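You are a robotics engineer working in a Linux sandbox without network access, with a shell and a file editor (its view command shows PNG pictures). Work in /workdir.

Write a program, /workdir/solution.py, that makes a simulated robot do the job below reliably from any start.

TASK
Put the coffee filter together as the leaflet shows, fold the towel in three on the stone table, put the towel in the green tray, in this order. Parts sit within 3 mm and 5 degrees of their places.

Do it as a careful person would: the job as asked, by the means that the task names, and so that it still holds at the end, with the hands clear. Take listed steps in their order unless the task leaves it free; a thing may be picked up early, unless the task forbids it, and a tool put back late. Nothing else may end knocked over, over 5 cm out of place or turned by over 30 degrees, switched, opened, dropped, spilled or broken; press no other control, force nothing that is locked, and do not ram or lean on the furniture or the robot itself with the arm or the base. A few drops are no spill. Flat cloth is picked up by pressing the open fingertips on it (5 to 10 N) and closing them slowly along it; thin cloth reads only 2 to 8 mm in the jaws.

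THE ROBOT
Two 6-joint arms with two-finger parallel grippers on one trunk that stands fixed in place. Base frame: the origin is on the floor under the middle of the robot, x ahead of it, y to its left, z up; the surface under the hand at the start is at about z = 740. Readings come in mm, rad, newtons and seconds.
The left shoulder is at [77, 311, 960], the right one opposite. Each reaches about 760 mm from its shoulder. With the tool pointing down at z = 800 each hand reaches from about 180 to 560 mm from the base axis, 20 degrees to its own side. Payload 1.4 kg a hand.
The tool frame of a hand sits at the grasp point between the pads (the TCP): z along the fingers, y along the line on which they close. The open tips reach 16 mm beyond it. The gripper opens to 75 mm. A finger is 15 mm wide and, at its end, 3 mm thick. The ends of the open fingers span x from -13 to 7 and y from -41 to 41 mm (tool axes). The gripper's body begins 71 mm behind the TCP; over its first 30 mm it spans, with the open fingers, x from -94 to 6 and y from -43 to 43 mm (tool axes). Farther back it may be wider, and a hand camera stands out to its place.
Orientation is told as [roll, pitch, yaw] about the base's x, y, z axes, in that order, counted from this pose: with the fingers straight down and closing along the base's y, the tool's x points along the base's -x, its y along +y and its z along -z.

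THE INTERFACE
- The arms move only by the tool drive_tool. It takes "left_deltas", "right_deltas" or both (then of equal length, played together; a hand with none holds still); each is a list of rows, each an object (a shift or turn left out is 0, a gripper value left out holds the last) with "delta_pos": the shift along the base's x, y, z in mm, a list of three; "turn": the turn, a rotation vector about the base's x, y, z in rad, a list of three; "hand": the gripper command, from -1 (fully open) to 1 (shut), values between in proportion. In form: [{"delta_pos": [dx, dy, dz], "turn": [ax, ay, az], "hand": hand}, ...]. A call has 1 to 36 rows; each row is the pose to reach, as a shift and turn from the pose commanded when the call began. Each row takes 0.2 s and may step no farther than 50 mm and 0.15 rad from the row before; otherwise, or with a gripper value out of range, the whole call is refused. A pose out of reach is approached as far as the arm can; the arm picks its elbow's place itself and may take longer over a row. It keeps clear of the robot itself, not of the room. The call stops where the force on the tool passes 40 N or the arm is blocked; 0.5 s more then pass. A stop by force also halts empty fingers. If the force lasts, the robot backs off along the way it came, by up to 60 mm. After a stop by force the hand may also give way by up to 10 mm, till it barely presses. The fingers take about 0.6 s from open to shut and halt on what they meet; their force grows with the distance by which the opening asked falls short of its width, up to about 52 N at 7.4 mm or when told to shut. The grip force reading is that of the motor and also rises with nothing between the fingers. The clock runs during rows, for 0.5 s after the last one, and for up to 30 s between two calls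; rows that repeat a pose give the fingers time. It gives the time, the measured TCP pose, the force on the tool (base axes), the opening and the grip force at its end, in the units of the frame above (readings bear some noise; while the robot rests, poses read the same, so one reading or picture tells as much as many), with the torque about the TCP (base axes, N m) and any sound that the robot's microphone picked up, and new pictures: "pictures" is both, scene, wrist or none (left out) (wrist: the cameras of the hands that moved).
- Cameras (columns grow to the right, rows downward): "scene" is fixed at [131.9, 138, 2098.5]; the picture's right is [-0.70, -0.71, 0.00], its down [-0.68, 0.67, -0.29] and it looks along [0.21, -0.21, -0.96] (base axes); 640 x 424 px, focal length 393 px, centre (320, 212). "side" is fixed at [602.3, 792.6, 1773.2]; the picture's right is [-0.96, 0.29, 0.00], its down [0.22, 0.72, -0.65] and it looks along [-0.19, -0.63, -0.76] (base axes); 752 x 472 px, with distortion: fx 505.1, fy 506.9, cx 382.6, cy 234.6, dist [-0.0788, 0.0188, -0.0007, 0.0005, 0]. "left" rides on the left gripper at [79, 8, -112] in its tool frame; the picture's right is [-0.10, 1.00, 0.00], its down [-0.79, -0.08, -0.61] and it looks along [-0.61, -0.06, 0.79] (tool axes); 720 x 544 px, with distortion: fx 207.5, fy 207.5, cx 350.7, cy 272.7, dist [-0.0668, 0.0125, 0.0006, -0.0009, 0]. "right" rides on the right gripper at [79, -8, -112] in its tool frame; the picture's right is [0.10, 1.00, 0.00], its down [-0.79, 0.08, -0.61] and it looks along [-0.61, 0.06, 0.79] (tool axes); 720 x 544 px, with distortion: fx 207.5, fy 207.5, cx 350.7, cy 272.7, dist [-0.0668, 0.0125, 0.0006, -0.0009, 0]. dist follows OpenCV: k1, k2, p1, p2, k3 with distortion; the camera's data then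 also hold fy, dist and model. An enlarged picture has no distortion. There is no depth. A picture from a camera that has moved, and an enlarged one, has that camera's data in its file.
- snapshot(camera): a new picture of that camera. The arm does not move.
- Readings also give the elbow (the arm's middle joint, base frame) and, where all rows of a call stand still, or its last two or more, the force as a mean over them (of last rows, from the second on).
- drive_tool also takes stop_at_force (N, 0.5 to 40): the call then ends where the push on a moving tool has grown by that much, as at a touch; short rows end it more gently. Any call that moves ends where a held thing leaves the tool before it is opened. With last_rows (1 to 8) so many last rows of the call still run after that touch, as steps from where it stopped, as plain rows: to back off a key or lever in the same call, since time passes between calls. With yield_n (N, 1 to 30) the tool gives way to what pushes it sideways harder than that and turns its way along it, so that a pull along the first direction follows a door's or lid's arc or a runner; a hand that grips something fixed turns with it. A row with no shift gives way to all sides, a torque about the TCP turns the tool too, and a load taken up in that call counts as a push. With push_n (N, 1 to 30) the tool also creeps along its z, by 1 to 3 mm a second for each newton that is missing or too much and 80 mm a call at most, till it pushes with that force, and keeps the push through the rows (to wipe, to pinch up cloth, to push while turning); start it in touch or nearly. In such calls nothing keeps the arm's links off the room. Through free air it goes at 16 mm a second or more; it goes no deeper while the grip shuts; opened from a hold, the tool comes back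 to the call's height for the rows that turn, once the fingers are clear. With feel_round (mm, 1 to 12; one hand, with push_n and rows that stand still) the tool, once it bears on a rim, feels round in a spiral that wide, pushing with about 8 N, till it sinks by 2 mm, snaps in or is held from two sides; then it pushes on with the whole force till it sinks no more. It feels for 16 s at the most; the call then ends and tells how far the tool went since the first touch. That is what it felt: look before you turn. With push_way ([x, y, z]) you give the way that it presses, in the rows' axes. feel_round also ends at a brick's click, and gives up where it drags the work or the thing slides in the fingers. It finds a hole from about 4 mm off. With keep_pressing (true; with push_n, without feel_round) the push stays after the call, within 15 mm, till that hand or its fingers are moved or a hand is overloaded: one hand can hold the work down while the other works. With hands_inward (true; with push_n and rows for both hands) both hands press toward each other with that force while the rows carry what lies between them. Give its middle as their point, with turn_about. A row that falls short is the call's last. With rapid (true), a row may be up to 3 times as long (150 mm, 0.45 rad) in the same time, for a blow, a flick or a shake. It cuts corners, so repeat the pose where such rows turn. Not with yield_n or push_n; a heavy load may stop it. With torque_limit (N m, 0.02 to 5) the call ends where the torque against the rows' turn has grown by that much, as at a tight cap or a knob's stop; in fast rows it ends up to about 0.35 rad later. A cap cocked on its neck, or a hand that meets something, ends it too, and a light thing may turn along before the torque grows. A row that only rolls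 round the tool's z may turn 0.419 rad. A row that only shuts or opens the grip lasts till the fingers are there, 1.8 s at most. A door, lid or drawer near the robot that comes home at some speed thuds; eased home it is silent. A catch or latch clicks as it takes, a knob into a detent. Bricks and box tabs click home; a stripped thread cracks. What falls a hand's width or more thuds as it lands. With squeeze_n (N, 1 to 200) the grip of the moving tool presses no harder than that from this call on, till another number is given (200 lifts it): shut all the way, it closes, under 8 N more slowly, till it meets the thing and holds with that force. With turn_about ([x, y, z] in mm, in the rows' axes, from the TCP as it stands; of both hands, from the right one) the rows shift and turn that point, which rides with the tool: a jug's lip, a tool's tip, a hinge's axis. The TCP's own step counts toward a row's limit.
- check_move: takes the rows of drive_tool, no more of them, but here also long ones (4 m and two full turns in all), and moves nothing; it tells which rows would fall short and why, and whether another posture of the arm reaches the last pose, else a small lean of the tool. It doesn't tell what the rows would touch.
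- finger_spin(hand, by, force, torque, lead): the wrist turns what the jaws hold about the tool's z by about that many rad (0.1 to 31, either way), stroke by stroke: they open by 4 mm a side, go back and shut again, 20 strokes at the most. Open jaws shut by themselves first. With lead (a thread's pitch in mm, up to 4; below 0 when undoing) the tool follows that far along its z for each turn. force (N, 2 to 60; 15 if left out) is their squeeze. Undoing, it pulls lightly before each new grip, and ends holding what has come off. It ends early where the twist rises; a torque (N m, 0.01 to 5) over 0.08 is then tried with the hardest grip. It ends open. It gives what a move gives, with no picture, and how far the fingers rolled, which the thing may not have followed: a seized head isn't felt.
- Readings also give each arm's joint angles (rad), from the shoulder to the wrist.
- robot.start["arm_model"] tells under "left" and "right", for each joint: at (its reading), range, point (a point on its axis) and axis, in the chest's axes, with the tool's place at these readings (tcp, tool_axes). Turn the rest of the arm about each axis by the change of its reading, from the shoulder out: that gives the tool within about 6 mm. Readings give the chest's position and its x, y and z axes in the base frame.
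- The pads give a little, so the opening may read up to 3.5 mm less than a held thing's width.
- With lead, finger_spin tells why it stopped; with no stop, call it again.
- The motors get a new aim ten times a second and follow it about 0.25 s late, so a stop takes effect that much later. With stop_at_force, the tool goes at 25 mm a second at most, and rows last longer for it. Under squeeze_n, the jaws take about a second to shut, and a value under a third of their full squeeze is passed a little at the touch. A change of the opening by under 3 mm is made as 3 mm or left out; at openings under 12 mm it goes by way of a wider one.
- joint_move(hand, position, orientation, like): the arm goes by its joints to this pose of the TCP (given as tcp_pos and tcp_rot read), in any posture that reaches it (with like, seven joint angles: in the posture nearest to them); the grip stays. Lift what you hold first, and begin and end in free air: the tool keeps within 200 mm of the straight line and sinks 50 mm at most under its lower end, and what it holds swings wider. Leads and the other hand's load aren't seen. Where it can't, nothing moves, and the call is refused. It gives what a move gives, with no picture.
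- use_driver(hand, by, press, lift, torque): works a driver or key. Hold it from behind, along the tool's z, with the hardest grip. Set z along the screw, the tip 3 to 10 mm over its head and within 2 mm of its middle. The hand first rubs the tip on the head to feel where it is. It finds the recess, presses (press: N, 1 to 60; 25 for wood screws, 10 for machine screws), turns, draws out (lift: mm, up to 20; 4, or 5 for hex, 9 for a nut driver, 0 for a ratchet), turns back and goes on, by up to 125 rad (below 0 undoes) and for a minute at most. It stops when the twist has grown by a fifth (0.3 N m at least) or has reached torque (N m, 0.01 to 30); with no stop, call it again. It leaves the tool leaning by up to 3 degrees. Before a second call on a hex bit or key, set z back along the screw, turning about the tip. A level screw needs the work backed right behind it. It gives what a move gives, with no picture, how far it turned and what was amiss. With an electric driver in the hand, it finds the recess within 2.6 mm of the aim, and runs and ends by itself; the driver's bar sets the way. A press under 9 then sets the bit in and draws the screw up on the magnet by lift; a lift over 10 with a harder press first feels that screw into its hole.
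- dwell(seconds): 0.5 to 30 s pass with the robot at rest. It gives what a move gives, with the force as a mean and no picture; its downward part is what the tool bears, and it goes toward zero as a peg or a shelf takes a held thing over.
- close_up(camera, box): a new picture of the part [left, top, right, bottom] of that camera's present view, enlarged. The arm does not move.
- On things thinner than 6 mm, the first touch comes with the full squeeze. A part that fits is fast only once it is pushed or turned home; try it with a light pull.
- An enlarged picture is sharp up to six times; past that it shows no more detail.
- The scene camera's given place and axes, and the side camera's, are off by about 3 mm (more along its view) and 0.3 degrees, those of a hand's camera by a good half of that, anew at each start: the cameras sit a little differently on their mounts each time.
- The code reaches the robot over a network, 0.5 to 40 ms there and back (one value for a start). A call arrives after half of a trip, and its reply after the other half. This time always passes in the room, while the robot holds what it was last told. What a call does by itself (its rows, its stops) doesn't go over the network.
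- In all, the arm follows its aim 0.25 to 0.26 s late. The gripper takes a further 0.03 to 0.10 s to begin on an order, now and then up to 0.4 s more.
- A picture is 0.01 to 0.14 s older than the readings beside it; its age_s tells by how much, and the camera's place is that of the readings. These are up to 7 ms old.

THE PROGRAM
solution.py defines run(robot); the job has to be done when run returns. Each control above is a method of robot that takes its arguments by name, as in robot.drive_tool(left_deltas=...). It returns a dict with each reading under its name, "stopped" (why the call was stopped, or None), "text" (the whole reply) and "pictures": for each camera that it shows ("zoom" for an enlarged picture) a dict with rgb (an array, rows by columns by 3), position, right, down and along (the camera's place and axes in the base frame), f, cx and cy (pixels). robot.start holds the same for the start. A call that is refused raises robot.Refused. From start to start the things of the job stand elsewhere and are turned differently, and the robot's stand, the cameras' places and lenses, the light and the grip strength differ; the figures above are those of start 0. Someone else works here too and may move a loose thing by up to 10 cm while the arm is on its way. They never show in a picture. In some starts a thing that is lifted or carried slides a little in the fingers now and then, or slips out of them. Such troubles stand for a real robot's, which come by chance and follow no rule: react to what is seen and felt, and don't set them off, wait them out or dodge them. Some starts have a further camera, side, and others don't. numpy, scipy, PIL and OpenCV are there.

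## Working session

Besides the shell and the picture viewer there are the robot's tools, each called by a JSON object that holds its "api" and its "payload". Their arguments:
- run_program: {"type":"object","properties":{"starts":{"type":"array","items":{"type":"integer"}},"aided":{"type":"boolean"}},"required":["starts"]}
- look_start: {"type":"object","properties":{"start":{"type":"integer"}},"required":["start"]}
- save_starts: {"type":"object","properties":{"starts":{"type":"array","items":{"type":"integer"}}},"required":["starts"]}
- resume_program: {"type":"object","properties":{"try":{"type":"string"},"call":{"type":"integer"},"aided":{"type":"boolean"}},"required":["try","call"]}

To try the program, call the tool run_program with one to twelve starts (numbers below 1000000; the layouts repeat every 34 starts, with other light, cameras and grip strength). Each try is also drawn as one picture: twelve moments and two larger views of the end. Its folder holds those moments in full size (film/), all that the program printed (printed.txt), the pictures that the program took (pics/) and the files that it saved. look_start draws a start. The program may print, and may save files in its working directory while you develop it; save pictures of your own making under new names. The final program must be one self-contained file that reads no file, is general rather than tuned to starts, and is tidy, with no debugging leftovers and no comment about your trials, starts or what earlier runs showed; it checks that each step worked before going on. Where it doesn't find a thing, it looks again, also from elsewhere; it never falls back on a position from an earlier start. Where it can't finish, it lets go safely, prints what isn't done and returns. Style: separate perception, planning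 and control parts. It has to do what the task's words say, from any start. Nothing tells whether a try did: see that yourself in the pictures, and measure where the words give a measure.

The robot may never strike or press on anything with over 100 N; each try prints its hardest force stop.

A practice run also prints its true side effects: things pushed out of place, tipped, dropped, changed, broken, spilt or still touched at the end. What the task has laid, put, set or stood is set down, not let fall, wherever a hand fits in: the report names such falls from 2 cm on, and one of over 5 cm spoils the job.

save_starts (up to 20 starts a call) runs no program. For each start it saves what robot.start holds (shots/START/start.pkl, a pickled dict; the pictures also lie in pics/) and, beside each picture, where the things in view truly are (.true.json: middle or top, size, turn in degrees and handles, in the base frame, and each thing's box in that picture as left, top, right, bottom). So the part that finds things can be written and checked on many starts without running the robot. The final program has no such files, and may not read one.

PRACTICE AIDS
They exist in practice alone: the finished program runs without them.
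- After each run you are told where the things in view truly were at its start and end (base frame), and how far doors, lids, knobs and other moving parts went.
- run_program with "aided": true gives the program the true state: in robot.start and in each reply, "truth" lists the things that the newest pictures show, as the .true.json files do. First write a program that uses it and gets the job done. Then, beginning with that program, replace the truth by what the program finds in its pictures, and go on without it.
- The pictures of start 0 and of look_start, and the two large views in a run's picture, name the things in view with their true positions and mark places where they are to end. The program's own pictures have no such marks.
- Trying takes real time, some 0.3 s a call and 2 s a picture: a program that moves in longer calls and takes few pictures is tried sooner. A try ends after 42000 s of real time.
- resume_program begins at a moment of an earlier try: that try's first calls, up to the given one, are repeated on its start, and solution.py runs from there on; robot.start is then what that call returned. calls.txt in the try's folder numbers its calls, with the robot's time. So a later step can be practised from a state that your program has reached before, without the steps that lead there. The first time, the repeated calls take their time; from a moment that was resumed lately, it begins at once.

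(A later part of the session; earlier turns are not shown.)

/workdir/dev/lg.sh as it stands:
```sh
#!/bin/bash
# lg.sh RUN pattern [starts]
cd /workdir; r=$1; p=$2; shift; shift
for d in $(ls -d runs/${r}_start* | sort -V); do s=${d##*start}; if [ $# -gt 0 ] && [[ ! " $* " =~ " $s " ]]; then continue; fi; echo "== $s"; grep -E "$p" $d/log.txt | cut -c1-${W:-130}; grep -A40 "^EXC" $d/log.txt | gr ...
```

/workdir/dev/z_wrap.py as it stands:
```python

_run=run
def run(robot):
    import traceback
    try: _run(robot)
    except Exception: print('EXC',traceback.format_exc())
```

```bash
cd /workdir/dev; W=190 ./lg.sh 070 '^(LANE \(|TROUBLE|PACKET|DONE|Not done|FILTERFAIL|STEP push|STEP stand)'
```

```text
== 184
LANE (array([ 460., -180.]), 0.0, {'left': (array([ 340., -240.]), array([388.4,  40.9])), 'right': (array([300., -90.]), array([ 207.9, -359.7]))})
LANE (array([ 460., -180.]), 0.0, {'left': (array([ 340., -240.]), array([388.4,  40.9])), 'right': (array([300., -90.]), array([ 207.9, -359.7]))})
LANE (array([ 460., -180.]), 0.0, {'left': (array([ 340., -240.]), array([388.4,  40.9])), 'right': (array([300., -90.]), array([ 207.9, -359.7]))})
LANE (array([ 460., -180.]), 0.0, {'left': (array([ 340., -240.]), array([388.4,  40.9])), 'right': (array([300., -90.]), array([ 207.9, -359.7]))})
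LANE (array([ 460., -180.]), 0.0, {'left': (array([ 340., -240.]), array([388.4,  40.9])), 'right': (array([300., -90.]), array([ 207.9, -359.7]))})
PACKET #736 t1007 flaw 11 true [1 8 7 3] hems 279 279 287 x 129 out 439 at [ 17 388] z 17
PACKET #753 t1040 flaw 11 true [1 8 7 3] hems 279 279 286 x 130 out 151 at [ 53 174] z 17
PACKET #776 t1077 flaw 11 true [ 5 12 11  6] hems 273 284 287 x 135 out -4 at [ 0 -9] z 26
PACKET #797 t1114 flaw 11 true [ 5 11 10  4] hems 271 283 287 x 135 out 542 at [189 492] z 25
DONE t1245 towel 878
== 218
LANE (array([ 480., -220.]), 0.0, {'left': (array([ 320., -250.]), array([368.4,  30.9])), 'right': (array([320., -70.]), array([ 227.9, -339.7]))})
PACKET #439 t546 flaw 34 true [12 17 20 25] hems 272 278 308 x 150 out 407 at [244 332] z 8
PACKET #1074 t1596 flaw 21 true [17 30 11 21] hems 268 267 307 x 133 out 417 at [235 334] z 13
LANE (array([ 480., -220.]), 0.0, {'left': (array([ 320., -250.]), array([368.4,  30.9])), 'right': (array([320., -70.]), array([ 227.9, -339.7]))})
PACKET #1178 t1770 flaw 125 true [22 37 14 39] hems 262 234 312 x 145 out 424 at [252 337] z 12
run>run>run>attempt>run>dev_g>    if J.rig.robot.t>DEV.get('limit',1e9)+60: raise SystemError('time')>SystemError: time>
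== 252
FILTERFAIL a part of the filter is not to be found
FILTERFAIL a part of the filter is not to be found
Not done: fold the towel and put it in the tray. Reason: there is no free place on the table that both hands reach.
DONE t1569 towel 671
== 276
LANE (array([563.8, -11.1]), -0.06363445405031887, {'left': (array([ 394.6, -150.6]), array([460.8, 126.6])), 'right': (array([449.8,  86.3]), array([ 340.7, -177. ]))})
PACKET #383 t458 flaw 4 true [ 4 14  8  4] hems 269 283 289 x 132 out 434 at [-64 379] z 7
PACKET #400 t485 flaw 4 true [ 4 14  8  4] hems 269 283 289 x 132 out 160 at [  0 184] z 7
PACKET #422 t523 flaw 31 true [20 10  2 17] hems 270 278 286 x 159 out -7 at [5 4] z 16
PACKET #443 t560 flaw 34 true [20 10  2 17] hems 269 278 285 x 162 out -1 at [1 8] z 16
LANE (array([563.8, -11.1]), -0.06363445405031887, {'left': (array([ 394.6, -150.6]), array([460.8, 126.6])), 'right': (array([449.8,  86.3]), array([ 340.7, -177. ]))})
PACKET #862 t1316 flaw 7 true [ 3 21  9 10] hems 265 276 292 x 131 out 415 at [-71 355] z 8
PACKET #879 t1344 flaw 7 true [ 3 21  9 10] hems 265 276 292 x 132 out 156 at [  3 179] z 8
PACKET #902 t1380 flaw 10 true [ 1 16  9  6] hems 267 278 286 x 138 out -15 at [10 -1] z 19
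PACKET #923 t1417 flaw 9 true [ 2 17  9  6] hems 267 277 285 x 137 out -18 at [4 1] z 19
DONE t1422 towel 1184
== 283
LANE (array([529.7, -80.4]), -0.022264970791798566, {'left': (array([ 449.1, -108.6]), array([298.5, 133.3])), 'right': (array([411.8,  12.2]), array([ 313.7, -255.3]))})
PACKET #540 t651 flaw 9 true [2 6 6 1] hems 276 283 285 x 138 out 401 at [ 22 347] z 16
PACKET #556 t677 flaw 9 true [2 6 6 1] hems 276 283 285 x 138 out 156 at [ -7 176] z 16
PACKET #577 t712 flaw 11 true [ 4 10  9  1] hems 271 281 282 x 140 out 162 at [ -7 172] z 14
PACKET #593 t734 flaw 11 true [ 4 10  9  1] hems 271 281 282 x 140 out 167 at [  0 190] z 14
PACKET #614 t766 flaw 8 true [4 8 7 1] hems 270 282 279 x 137 out 161 at [  0 185] z 11
PACKET #637 t802 flaw 22 true [4 8 6 4] hems 278 285 281 x 150 out -10 at [2 5] z 25
PACKET #657 t837 flaw 22 true [2 8 6 4] hems 279 285 281 x 150 out 408 at [217 343] z 23
DONE t842 towel 535
== 285
LANE (array([564.2,  24.1]), 0.02296667540997377, {'left': (array([407. , -99.5]), array([377.9, 184. ])), 'right': (array([401.5, 140.4]), array([ 385.4, -144.1]))})
PACKET #432 t525 flaw 3 true [3 1 2 2] hems 280 278 288 x 130 out 357 at [-158  293] z 10
PACKET #449 t554 flaw 4 true [3 1 2 2] hems 280 278 288 x 130 out 158 at [  0 183] z 10
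PACKET #470 t587 flaw 5 true [6 4 1 5] hems 272 278 288 x 131 out 154 at [  3 175] z 14
PACKET #493 t624 flaw 19 true [5 9 5 7] hems 266 283 283 x 147 out -11 at [4 4] z 17
PACKET #510 t652 flaw 18 true [5 7 5 6] hems 270 283 284 x 146 out -7 at [1 8] z 17
DONE t659 towel 411
== 286
LANE (array([ 460., -180.]), 0.0, {'left': (array([ 340., -240.]), array([388.4,  40.9])), 'right': (array([380., -30.]), array([ 224. , -268.5]))})
PACKET #615 t846 flaw 22 true [ 5  3 15  8] hems 280 256 308 x 149 out 404 at [ 18 366] z 30
PACKET #799 t1142 flaw 16 true [12 34  0 44] hems 255 247 291 x 133 out 461 at [ -2 403] z 4
PACKET #820 t1181 flaw 16 true [12 34  0 44] hems 255 247 291 x 134 out 153 at [ 50 176] z 4
PACKET #843 t1219 flaw 18 true [10 20  5  5] hems 249 279 290 x 146 out -2 at [-1 -7] z 20
PACKET #862 t1254 flaw 18 true [11 22  4  5] hems 247 279 290 x 146 out 538 at [167 483] z 21
DONE t1483 towel 1280
== 320
LANE (array([ 480., -220.]), 0.0, {'left': (array([ 320., -250.]), array([368.4,  30.9])), 'right': (array([320., -70.]), array([ 227.9, -339.7]))})
run>run>run>attempt>run>from_table>dev_sv>    if self.rig.robot.t>DEV.get('limit',1e9): raise SystemError('time')>SystemError: time>
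== 338
LANE (array([ 520., -100.]), 0.7000000000000001, {'left': None, 'right': (array([ 420.2, -105.6]), array([ 454.5, -388.6]))})
run>run>run>attempt>run>from_table>dev_sv>    if self.rig.robot.t>DEV.get('limit',1e9): raise SystemError('time')>SystemError: time>
== 372
LANE (array([ 520., -120.]), 0.7000000000000001, {'left': None, 'right': (array([ 420.2, -125.6]), array([ 454.5, -408.6]))})
TROUBLE #917 the hands have no room to lay the towel run>from_both_hands>lift>go>first_fit
TROUBLE #1032 None 
TROUBLE #1113 None 
run>run>run>attempt>run>from_table>dev_sv>    if self.rig.robot.t>DEV.get('limit',1e9): raise SystemError('time')>SystemError: time>
== 406
LANE (array([ 520., -120.]), 0.7000000000000001, {'left': None, 'right': (array([ 420.2, -125.6]), array([ 454.5, -408.6]))})
TROUBLE #438 None 
TROUBLE #553 None 
TROUBLE #612 None 
TROUBLE #657 None 
TROUBLE #1049 None 
TROUBLE #1203 None 
TROUBLE #1229 None 
run>run>run>attempt>run>from_table>dev_sv>    if self.rig.robot.t>DEV.get('limit',1e9): raise SystemError('time')>SystemError: time>
== 440
LANE (array([ 520., -120.]), 0.7000000000000001, {'left': None, 'right': (array([ 420.2, -125.6]), array([ 454.5, -408.6]))})
TROUBLE #375 None 
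TROUBLE #404 None 
TROUBLE #481 None 
TROUBLE #754 None 
run>run>run>attempt>run>dev_g>    if J.rig.robot.t>DEV.get('limit',1e9)+60: raise SystemError('time')>SystemError: time>
```

```bash
cd /workdir/dev; W=150 ./lg.sh 070 '^(STEP|NOTE|FILTERFAIL)' 252 | head -70
```

```text
== 252
FILTERFAIL a part of the filter is not to be found
FILTERFAIL a part of the filter is not to be found
STEP survey []  built 0 ['cup', 'chamber', 'plunger', 'lid']
NOTE #596 slip_on [1.3 1.2 2.4] {'cha': ([2, 3, 59], 6)} cup [323. -39. 777.] 0
STEP in_place ['chamber'] True built 1 ['plunger', 'lid']
STEP leave ['chamber'] True built 2 ['plunger', 'lid']
STEP add ['chamber'] True built 2 ['plunger', 'lid']
NOTE #650 lower_into [1.4 0.2 5. ] {'cha': ([0, 0, 56], 0), 'plu': ([3, 2, 59], 3)} cup [323. -39. 777.] 0
STEP knob True
STEP in_place ['plunger'] True built 2 ['lid']
STEP leave ['plunger'] True built 3 ['lid']
STEP add ['plunger'] True built 3 ['lid']
NOTE #697 slip_on [2.  2.  0.9] {'cha': ([1, 1, 56], 1), 'plu': ([1, 0, 54], 1), 'lid': ([2, 1, 97], 2)} cup [324. -38. 777.] 1
STEP lidknob 0.18
STEP in_place ['lid'] True built 3 []
STEP leave ['lid'] True built 4 []
STEP add ['lid'] True built 4 []
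NOTE #703 END 0 {'cha': ([1, 0, 56], 0), 'plu': ([1, -1, 54], 0), 'lid': ([2, 0, 96], 0)} cup [323. -39. 777.] 0
STEP in_place ['lid'] False built 4 []
STEP in_place ['lid'] False built 4 []
STEP in_place ['lid'] False built 4 []
STEP lidknob 0.13
STEP lidknob 0.11
STEP lidknob 0.35
STEP survey []  built 4 []
```

```bash
cd /workdir; ls; wc -l src/*.py; ls runs | tail -15; cat dev/mk.sh
```

```text
__pycache__
dev
notes
pics
runs
shots
solution.py
src
src_032
src_039
src_044
src_045
src_046
src_049
src_052
src_057
src_058
src_064
src_069
src_070
start0
    23 src/a_head.py
   282 src/b_geometry.py
   172 src/d_room.py
   170 src/dd_parts.py
   264 src/e_towel.py
   171 src/f_plan.py
   210 src/fa_plan_filter.py
   354 src/fb_plan_towel.py
   129 src/fc_plan_tray.py
   286 src/g_control.py
   132 src/h_job.py
   140 src/k_cloth.py
   455 src/l_filter_job.py
   378 src/m_towel_job.py
    27 src/n_run.py
  3193 total
069_start338
069_start372
069_start406
070_start184
070_start218
070_start252
070_start276
070_start283
070_start285
070_start286
070_start320
070_start338
070_start372
070_start406
070_start440
#!/bin/bash
# usage: mk.sh [dev files...] -> solution.py = src/*.py + dev files
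cd /workdir/dev; if [ $# -gt 0 ]; then cat $(LC_ALL=C ls ../src/*.py) "$@" z_wrap.py; else cat $(LC_ALL=C ls ../src/*.py); fi > /workdir/solution.py; python3 -m py_compile /workdir/solution.py
```

```bash
cd /workdir; cut -c1-200 runs/070_start252/log.txt | head -150
```

```text
#1 t=3/2 l[10] [176.4, 332.3, 1029.4] F[-0.2, -1.5, -2.8] op 75.1 r[10] [174.2, -328.6, 1029.3] F[-0.2, 0.5, -0.5] op 75.1 
#4 t=6/7 l[7] [279.1, 79.4, 960.6] F[-1.6, 1.2, -1.1] op 75.1 
#7 t=9/10 l[4] [363.8, 168.9, 883.9] F[-0.5, 0.5, 0.4] op 75.1 
#10 t=12/15 l[9] [436.0, 122.1, 901.4] F[-5.1, 1.7, -0.6] op 75.1 
#13 t=15/18 l[6] [448.7, -33.6, 929.5] F[-4.8, 5.0, -1.8] op 75.1 
#16 t=19/22 l[12] [344.7, -99.7, 940.1] F[-3.6, 5.5, -1.4] op 75.1 
#19 t=22/26 l[5] [280.6, -35.5, 886.6] F[2.6, -2.1, -0.6] op 75.1 
#22 t=26/30 l[12] [280.0, 19.9, 901.6] F[2.4, -2.9, 1.2] op 75.1 
#25 t=29/34 l[10] [172.9, 327.8, 1032.9] F[-0.9, 0.5, -2.5] op 75.1 
#26 t=31/36 r[5] [353.7, -284.9, 958.9] F[-1.0, -0.9, -1.4] op 75.1 
#29 t=33/39 r[4] [364.2, -425.1, 882.7] F[-3.0, 0.6, -0.4] op 75.1 
#32 t=37/43 r[9] [455.2, -442.9, 903.3] F[-4.5, 1.2, -1.6] op 75.1 
#35 t=39/46 r[5] [573.1, -343.1, 934.0] F[-4.6, -0.1, -0.1] op 75.1 
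#38 t=44/51 r[12] [541.6, -222.7, 939.5] F[-5.7, -1.6, -2.3] op 75.1 
#41 t=46/54 r[5] [451.9, -219.1, 887.0] F[5.3, 0.1, -1.1] op 75.1 
#44 t=50/59 r[12] [398.3, -245.6, 900.1] F[4.1, 0.6, 0.2] op 75.1 
#47 t=54/63 r[11] [242.1, -535.2, 960.3] F[-1.4, 2.1, -1.3] op 75.1 
#50 t=56/66 r[4] [157.3, -587.9, 958.4] F[-1.1, 3.3, -1.2] op 75.1 
#53 t=62/72 r[21] [173.6, -328.7, 1028.7] F[-0.7, 0.4, 0.4] op 75.1 
CAL {'scene': (115, 0.26), 'right': (527, 0.62), 'left': (525, 0.51)} [ 0.5 -0.8  0.9 -0.4 -0.5 -0.9] [-0.8  0.2  1.2  1.1 -0.9  0.1]
#54 t=66/78 l[1] [171.8, 326.6, 1033.3] F[-0.1, -1.0, 0.1] op 75.1 
CHECKPOINT cal 54
#57 t=70/82 r[9] [432.0, -133.9, 892.7] F[-2.7, -0.7, -0.4] op 75.1 
TRACK #59 cup seen 0.99 moved [ 11.9  17.7 -50.4] tilt 1.1/0 err [130.4 -86.4 -52.4]
TRACK #59 chamber seen 0.34 moved [ -0.9   7.7 -22.4] tilt 11.5/0 err [-122.5   13.9  -23.7]
TRACK #59 plunger seen 1.00 moved [-22.3 -12.   43.4] tilt 1.0/0 err [  57.9 -173.4   41.4]
TRACK #59 lid seen 0.98 moved [-1.   0.9 -0.6] tilt 1.0/0 err [ 1.8  1.1 -2.6]
#60 t=72/85 r[4] [354.7, 21.4, 893.6] F[-3.2, -3.2, -0.6] op 75.1 
TRACK #62 cup seen 0.32 moved [  5.3   9.1 -14.9] tilt 27.3/0 err [ 61.5  53.5 -13.6]
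TRACK #62 chamber seen 0.29 moved [  4.6   8.9 -15.1] tilt 28.4/0 err [-174.1  165.7  -13. ]
TRACK #62 plunger seen 0.91 moved [-0.4 -1.5 -0.6] tilt 1.0/0 err [ 4.   1.3 -2.6]
TRACK #62 lid seen 0.82 moved [ 19.   23.8 -54.6] tilt 0.7/0 err [-53.8 187.5 -56.6]
#63 t=74/88 r[2] [313.6, -35.8, 891.9] F[1.3, 1.5, -0.5] op 75.1 
TRACK #65 cup seen 0.92 moved [ 1.1 -1.3  1.5] tilt 1.0/0 err [ 3.4  0.8 -0.5]
TRACK #65 chamber seen 0.92 moved [ 2.8  2.8 -8.4] tilt 1.0/0 err [-230.7  120.8  -10.4]
TRACK #65 plunger seen 0.36 moved [-12.  -15.2  30.7] tilt 30.2/0 err [-42.  -67.1  25.7]
TRACK #65 lid seen 0.57 moved [ -4.9 -17.1  41.2] tilt 7.5/0 err [-122.4   92.9   39.1]
#66 t=77/91 r[5] [290.9, -215.7, 899.3] F[2.2, -0.3, -0.3] op 75.1 
#69 t=80/94 r[7] [303.1, -228.8, 886.1] F[-2.5, -0.7, -0.2] op 75.1 
#72 t=82/98 r[5] [194.5, -139.2, 891.9] F[1.7, 2.8, 0.9] op 75.1 
#75 t=86/101 r[7] [207.5, -131.9, 891.0] F[-1.5, -1.3, -0.8] op 75.1 
#78 t=91/107 r[19] [295.3, -215.8, 891.9] F[-2.7, -0.6, -0.2] op 75.1 
#81 t=94/111 r[8] [298.9, -227.2, 892.4] F[-2.0, 0.3, -1.0] op 75.1 
#84 t=99/115 r[15] [294.1, -205.0, 893.0] F[-1.8, -1.8, -0.1] op 75.1 
#87 t=105/122 r[21] [312.4, -229.2, 891.5] F[-3.6, -1.1, -0.9] op 75.1 
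#90 t=112/129 r[26] [300.6, -198.3, 891.9] F[0.1, 1.3, -0.3] op 75.1 
LYING #92 cup 5 seen 0.06 at [ 323.  -195.3  768. ] axis [-0.9 -0.3 -0. ] err [  12.2 -153.5   -9. ] 0
LYING #92 chamber 5 seen 0.06 at [ 263.  -211.3  768. ] axis [1. 0. 0.] err [-281.8  -49.5  -14. ] 0
LYING #92 lid 5 seen 0.06 at [ 261.3 -211.1  752.8] axis [-0.4  0.4 -0.8] err [-178.5  -81.4   -8.2] 0
#93 t=119/137 r[26] [195.2, -138.9, 891.3] F[-1.6, -1.7, -0.8] op 75.1 
#96 t=122/140 r[6] [204.8, -131.5, 892.1] F[-1.5, -0.1, -1.0] op 75.1 
#99 t=127/145 r[14] [336.3, -28.3, 893.3] F[-1.9, -2.4, -1.4] op 75.1 
#102 t=129/148 r[3] [251.4, 54.7, 893.3] F[-2.2, -2.4, -0.4] op 75.1 
#105 t=132/151 r[7] [269.7, 52.8, 895.3] F[-2.5, -3.2, -0.6] op 75.1 
#108 t=137/156 r[16] [614.0, -264.0, 896.1] F[-6.0, -0.9, -0.3] op 75.1 
#111 t=140/160 r[7] [613.8, -245.3, 897.5] F[2.7, 0.8, 0.9] op 75.1 
#114 t=148/168 r[30] [270.5, -76.5, 888.3] F[2.2, 1.8, -0.7] op 75.1 
#117 t=154/174 r[22] [582.1, -149.4, 895.7] F[-0.5, -0.3, 0.6] op 75.1 
TRACK #119 cup seen 1.00 moved [ -0.4 -15.9   6.5] tilt 0.9/0 err [ 238.1 -122.9    4.5]
#120 t=157/178 r[10] [252.7, 51.9, 895.4] F[1.5, 4.6, 0.3] op 75.1 
#123 t=160/182 r[7] [265.9, 52.5, 892.7] F[-2.4, -2.6, 0.2] op 75.1 
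#126 t=165/187 r[15] [244.2, 61.3, 893.9] F[-0.5, -3.4, 0.0] op 75.1 
#129 t=171/193 r[21] [276.6, 57.5, 894.0] F[-2.7, -3.7, -0.6] op 75.1 
#132 t=178/200 r[26] [249.1, 73.4, 892.8] F[-2.1, -4.0, -0.6] op 75.1 
LYING #134 cup 5 seen 0.06 at [279.   82.7 768. ] axis [-0.6 -0.8 -0. ] err [-31.8 124.5  -9. ] 0
LYING #134 chamber 5 seen 0.07 at [231.   34.7 768. ] axis [-0.8 -0.6 -0. ] err [-313.8  196.5  -14. ] 0
LYING #134 lid 5 seen 0.09 at [226.4  71.4 752.8] axis [-0.3  0.5 -0.8] err [-213.3  201.1   -8.2] 0
#135 t=182/205 r[11] [605.9, -263.1, 894.1] F[-4.7, -0.4, -0.6] op 75.1 
#138 t=185/208 r[8] [611.9, -244.5, 895.2] F[3.6, 1.0, -0.2] op 75.1 
#141 t=193/216 r[30] [227.3, -56.0, 895.5] F[1.6, 2.0, 0.0] op 75.1 
#144 t=199/222 r[20] [413.5, -101.9, 891.6] F[-3.5, -0.9, -1.4] op 75.1 
#147 t=202/227 r[8] [495.0, 154.7, 896.6] F[-5.1, -5.2, -1.3] op 75.1 
#150 t=205/231 r[8] [520.4, 143.1, 892.3] F[1.4, 1.2, 1.4] op 75.1 
#153 t=209/236 r[11] [644.3, 7.3, 899.8] F[-6.1, -2.9, -0.6] op 75.1 
#156 t=213/240 r[10] [657.2, -8.1, 890.4] F[-3.7, -0.6, 0.5] op 75.1 
#159 t=216/244 r[7] [483.2, 112.2, 896.5] F[3.7, 3.7, -0.1] op 75.1 
#162 t=219/248 r[8] [503.2, 104.8, 891.8] F[-4.8, -2.7, -0.1] op 75.1 
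#165 t=222/252 r[8] [491.3, 149.1, 893.2] F[4.4, 5.6, 0.4] op 75.1 
#168 t=226/256 r[9] [515.8, 140.1, 891.8] F[0.0, 0.2, 1.2] op 75.1 
#171 t=231/262 r[16] [481.7, 167.2, 891.7] F[0.1, 0.5, 1.4] op 75.1 
LYING #173 cup 3 seen 0.19 at [529.  176.7 768. ] axis [-0.9  0.5  0. ] err [218.2 218.5  -9. ] 0
LYING #173 chamber 3 seen 0.18 at [529.  170.7 768. ] axis [-1. -0. -0.] err [-15.8 332.5 -14. ] 0
LYING #173 lid 3 seen 0.08 at [540.5 183.1 752.8] axis [-0.  -0.6 -0.8] err [100.7 312.9  -8.2] 0
#174 t=234/266 r[6] [645.1, 0.6, 904.5] F[-5.3, -3.4, 0.1] op 75.1 
#177 t=237/271 r[8] [650.9, -8.9, 889.6] F[-7.6, -2.1, 0.7] op 75.1 
#180 t=242/277 r[16] [629.1, 25.8, 894.4] F[0.3, 0.3, 2.1] op 75.1 
LYING #182 cup 3 seen 0.19 at [687.   12.7 768. ] axis [-1. -0. -0.] err [376.2  54.5  -9. ] 0
LYING #182 chamber 3 seen 0.19 at [687.   12.7 768. ] axis [-1.  0.  0.] err [142.2 174.5 -14. ] 0
LYING #182 lid 3 seen 0.10 at [681.2  30.7 752.8] axis [-0.2 -0.6 -0.8] err [241.4 160.5  -8.2] 0
#183 t=247/282 r[12] [484.8, 113.3, 895.6] F[6.1, 4.8, 0.0] op 75.1 
#186 t=250/286 r[7] [501.8, 97.2, 897.0] F[-5.4, -3.5, 0.1] op 75.1 
#189 t=254/291 r[14] [472.8, 127.1, 896.7] F[-1.0, -0.9, 1.1] op 75.1 
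LYING #191 cup 3 seen 0.01 at [527.  106.7 768. ] axis [-0.7  0.7  0. ] err [216.2 148.5  -9. ] 0
LYING #191 chamber 3 seen 0.01 at [493.   78.7 768. ] axis [-0.4 -0.9 -0. ] err [-51.8 240.5 -14. ] 0
LYING #191 lid 3 seen 0.02 at [511.1  81.4 752.8] axis [ 0.4  0.4 -0.8] err [ 71.4 211.1  -8.2] 0
#192 t=258/295 r[8] [485.8, -182.2, 892.5] F[3.6, 1.3, 0.0] op 75.1 
#195 t=260/298 r[2] [486.7, -92.0, 896.1] F[-5.1, -1.7, -1.0] op 75.1 
#198 t=263/302 r[7] [500.0, -113.9, 894.8] F[-6.2, -1.1, -0.4] op 75.1 
#201 t=266/306 r[7] [487.6, -100.2, 893.8] F[5.6, 1.8, 0.4] op 75.1 
#204 t=269/309 r[8] [491.9, -109.3, 896.2] F[-4.9, -1.8, -1.2] op 75.1 
#207 t=274/315 r[15] [483.2, -86.4, 893.2] F[0.9, 0.8, 0.5] op 75.1 
#210 t=280/321 r[21] [505.8, -108.1, 895.2] F[0.5, 0.4, 1.2] op 75.1 
#213 t=287/329 r[26] [490.8, -78.7, 895.2] F[-4.8, -3.5, -2.0] op 75.1 
LYING #215 cup 5 seen 0.11 at [ 459.  -115.3  776. ] axis [-1.  -0.1 -0. ] err [148.2 -73.5  -1. ] 0
LYING #215 chamber 5 seen 0.16 at [ 463.  -121.3  776. ] axis [-0.7 -0.7 -0. ] err [-81.8  40.5  -6. ] 0
LYING #215 lid 5 seen 0.26 at [ 452.  -135.6  760.8] axis [-0.6 -0.2 -0.8] err [12.2 -5.8 -0.2] 0
#216 t=291/334 r[12] [185.9, -333.0, 1036.3] F[-0.7, -0.2, 0.8] op 75.1 
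#219 t=294/338 r[5] [297.3, -205.5, 892.1] F[-0.9, -0.2, -0.9] op 75.1 
#222 t=297/342 r[7] [306.1, -215.3, 893.8] F[-2.4, 0.7, -0.2] op 75.1 
#225 t=300/345 r[7] [301.0, -205.8, 893.5] F[1.4, 0.5, 0.2] op 75.1 
#228 t=304/349 r[8] [306.6, -214.5, 892.8] F[-0.7, 1.1, -0.9] op 75.1 
#231 t=308/354 r[15] [298.5, -190.2, 891.9] F[-1.4, -1.8, -0.1] op 75.1 
#234 t=314/361 r[21] [318.2, -213.6, 890.9] F[-2.8, -0.5, -0.3] op 75.1 
#237 t=321/369 r[26] [306.9, -185.1, 892.6] F[-1.6, -2.3, -0.6] op 75.1 
LYING #239 cup 5 seen 0.07 at [ 336.8 -196.   768. ] axis [ 0.8 -0.6 -0. ] err [  26.1 -154.2   -9. ] 0
LYING #239 chamber 5 seen 0.07 at [ 336.8 -196.   768. ] axis [ 0.7 -0.8 -0. ] err [-207.9  -34.2  -14. ] 0
LYING #239 lid 5 seen 0.06 at [ 266.3 -200.   752.8] axis [-0.6  0.  -0.8] err [-173.5  -70.2   -8.2] 0
FILTERFAIL a part of the filter is not to be found
#240 t=326/374 r[12] [183.6, -332.0, 1036.0] F[-0.5, -0.5, -2.9] op 75.1 
#243 t=329/378 r[8] [434.4, -135.9, 892.5] F[-2.9, -1.1, -0.1] op 75.1 
TRACK #245 cup seen 0.97 moved [ 11.9  18.1 -50.7] tilt 1.2/0 err [130.4 -86.  -52.7]
TRACK #245 chamber seen 0.34 moved [ -1.    7.3 -21.3] tilt 11.9/0 err [-122.4   13.3  -22.5]
TRACK #245 plunger seen 0.99 moved [-21.9 -12.1  43.3] tilt 1.2/0 err [  58.3 -173.5   41.3]
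TRACK #245 lid seen 0.99 moved [-1.   1.2 -0.9] tilt 1.2/0 err [ 1.8  1.4 -2.9]
#246 t=331/381 r[4] [348.5, 19.6, 892.3] F[-2.3, -3.4, -0.7] op 75.1 
TRACK #248 cup seen 0.28 moved [  4.8   8.9 -14.8] tilt 27.8/0 err [ 61.3  53.3 -13.5]
TRACK #248 chamber seen 0.28 moved [  4.4   9.5 -16.7] tilt 28.3/0 err [-174.   166.8  -14.7]
TRACK #248 plunger seen 0.88 moved [-0.4 -1.6 -0.1] tilt 1.1/0 err [ 4.1  1.2 -2.2]
TRACK #248 lid seen 0.83 moved [ 20.1  24.  -53.9] tilt 1.0/0 err [-52.7 187.7 -55.9]
#249 t=333/384 r[2] [313.4, -34.2, 895.2] F[1.3, 2.5, 0.7] op 75.1 
TRACK #251 cup seen 0.93 moved [ 0.7 -0.8  1.4] tilt 1.3/0 err [ 2.9  1.4 -0.6]
TRACK #251 chamber seen 0.93 moved [ 2.4  3.3 -8.6] tilt 1.3/0 err [-231.2  121.5  -10.6]
TRACK #251 plunger seen 0.34 moved [-12.2 -14.8  28.5] tilt 30.3/0 err [-42.  -65.9  23.5]
TRACK #251 lid seen 0.56 moved [ -5.1 -16.1  39.8] tilt 8.4/0 err [-122.6   93.8   37.8]
#252 t=336/387 r[4] [297.7, -202.7, 892.7] F[2.0, 0.9, 0.2] op 75.1 
#255 t=339/391 r[7] [310.2, -209.1, 892.3] F[-2.5, -0.5, -2.0] op 75.1 
#258 t=342/394 r[5] [191.7, -122.9, 892.5] F[1.3, 1.5, -0.1] op 75.1 
#261 t=345/399 r[7] [202.0, -119.3, 892.2] F[-2.6, -2.0, -1.1] op 75.1 
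#264 t=350/405 r[19] [301.5, -202.2, 893.1] F[-3.1, -1.2, -1.3] op 75.1 
#267 t=354/409 r[8] [305.8, -210.6, 890.4] F[-2.8, -0.6, -1.1] op 75.1 
#270 t=358/414 r[15] [298.8, -189.2, 892.9] F[-1.3, -1.6, -0.9] op 75.1 
#273 t=364/420 r[21] [319.1, -211.1, 892.5] F[-3.3, 0.6, -1.4] op 75.1 
#276 t=371/428 r[26] [306.0, -180.6, 891.1] F[-1.6, -1.3, -0.4] op 75.1 
LYING #278 cup 5 seen 0.07 at [ 337.  -193.3  768. ] axis [-0.5  0.9  0. ] err [  26.2 -151.5   -9. ] 0
LYING #278 chamber 5 seen 0.07 at [ 337.  -193.3  768. ] axis [-0.7  0.8  0. ] err [-207.8  -31.5  -14. ] 0
LYING #278 lid 5 seen 0.07 at [ 332.8 -175.3  752.8] axis [ 0.2 -0.6 -0.8] err [-107.   -45.5   -8.2] 0
#279 t=379/437 r[26] [192.1, -125.9, 890.9] F[-0.2, -1.3, -1.3] op 75.1 
#282 t=381/440 r[6] [201.5, -119.3, 892.3] F[-2.3, 0.0, -0.9] op 75.1 
#285 t=386/446 r[15] [332.5, -28.7, 893.4] F[-1.4, -2.1, -0.6] op 75.1 
#288 t=389/449 r[4] [249.2, 48.8, 892.9] F[-2.5, -3.2, -1.3] op 75.1 
```

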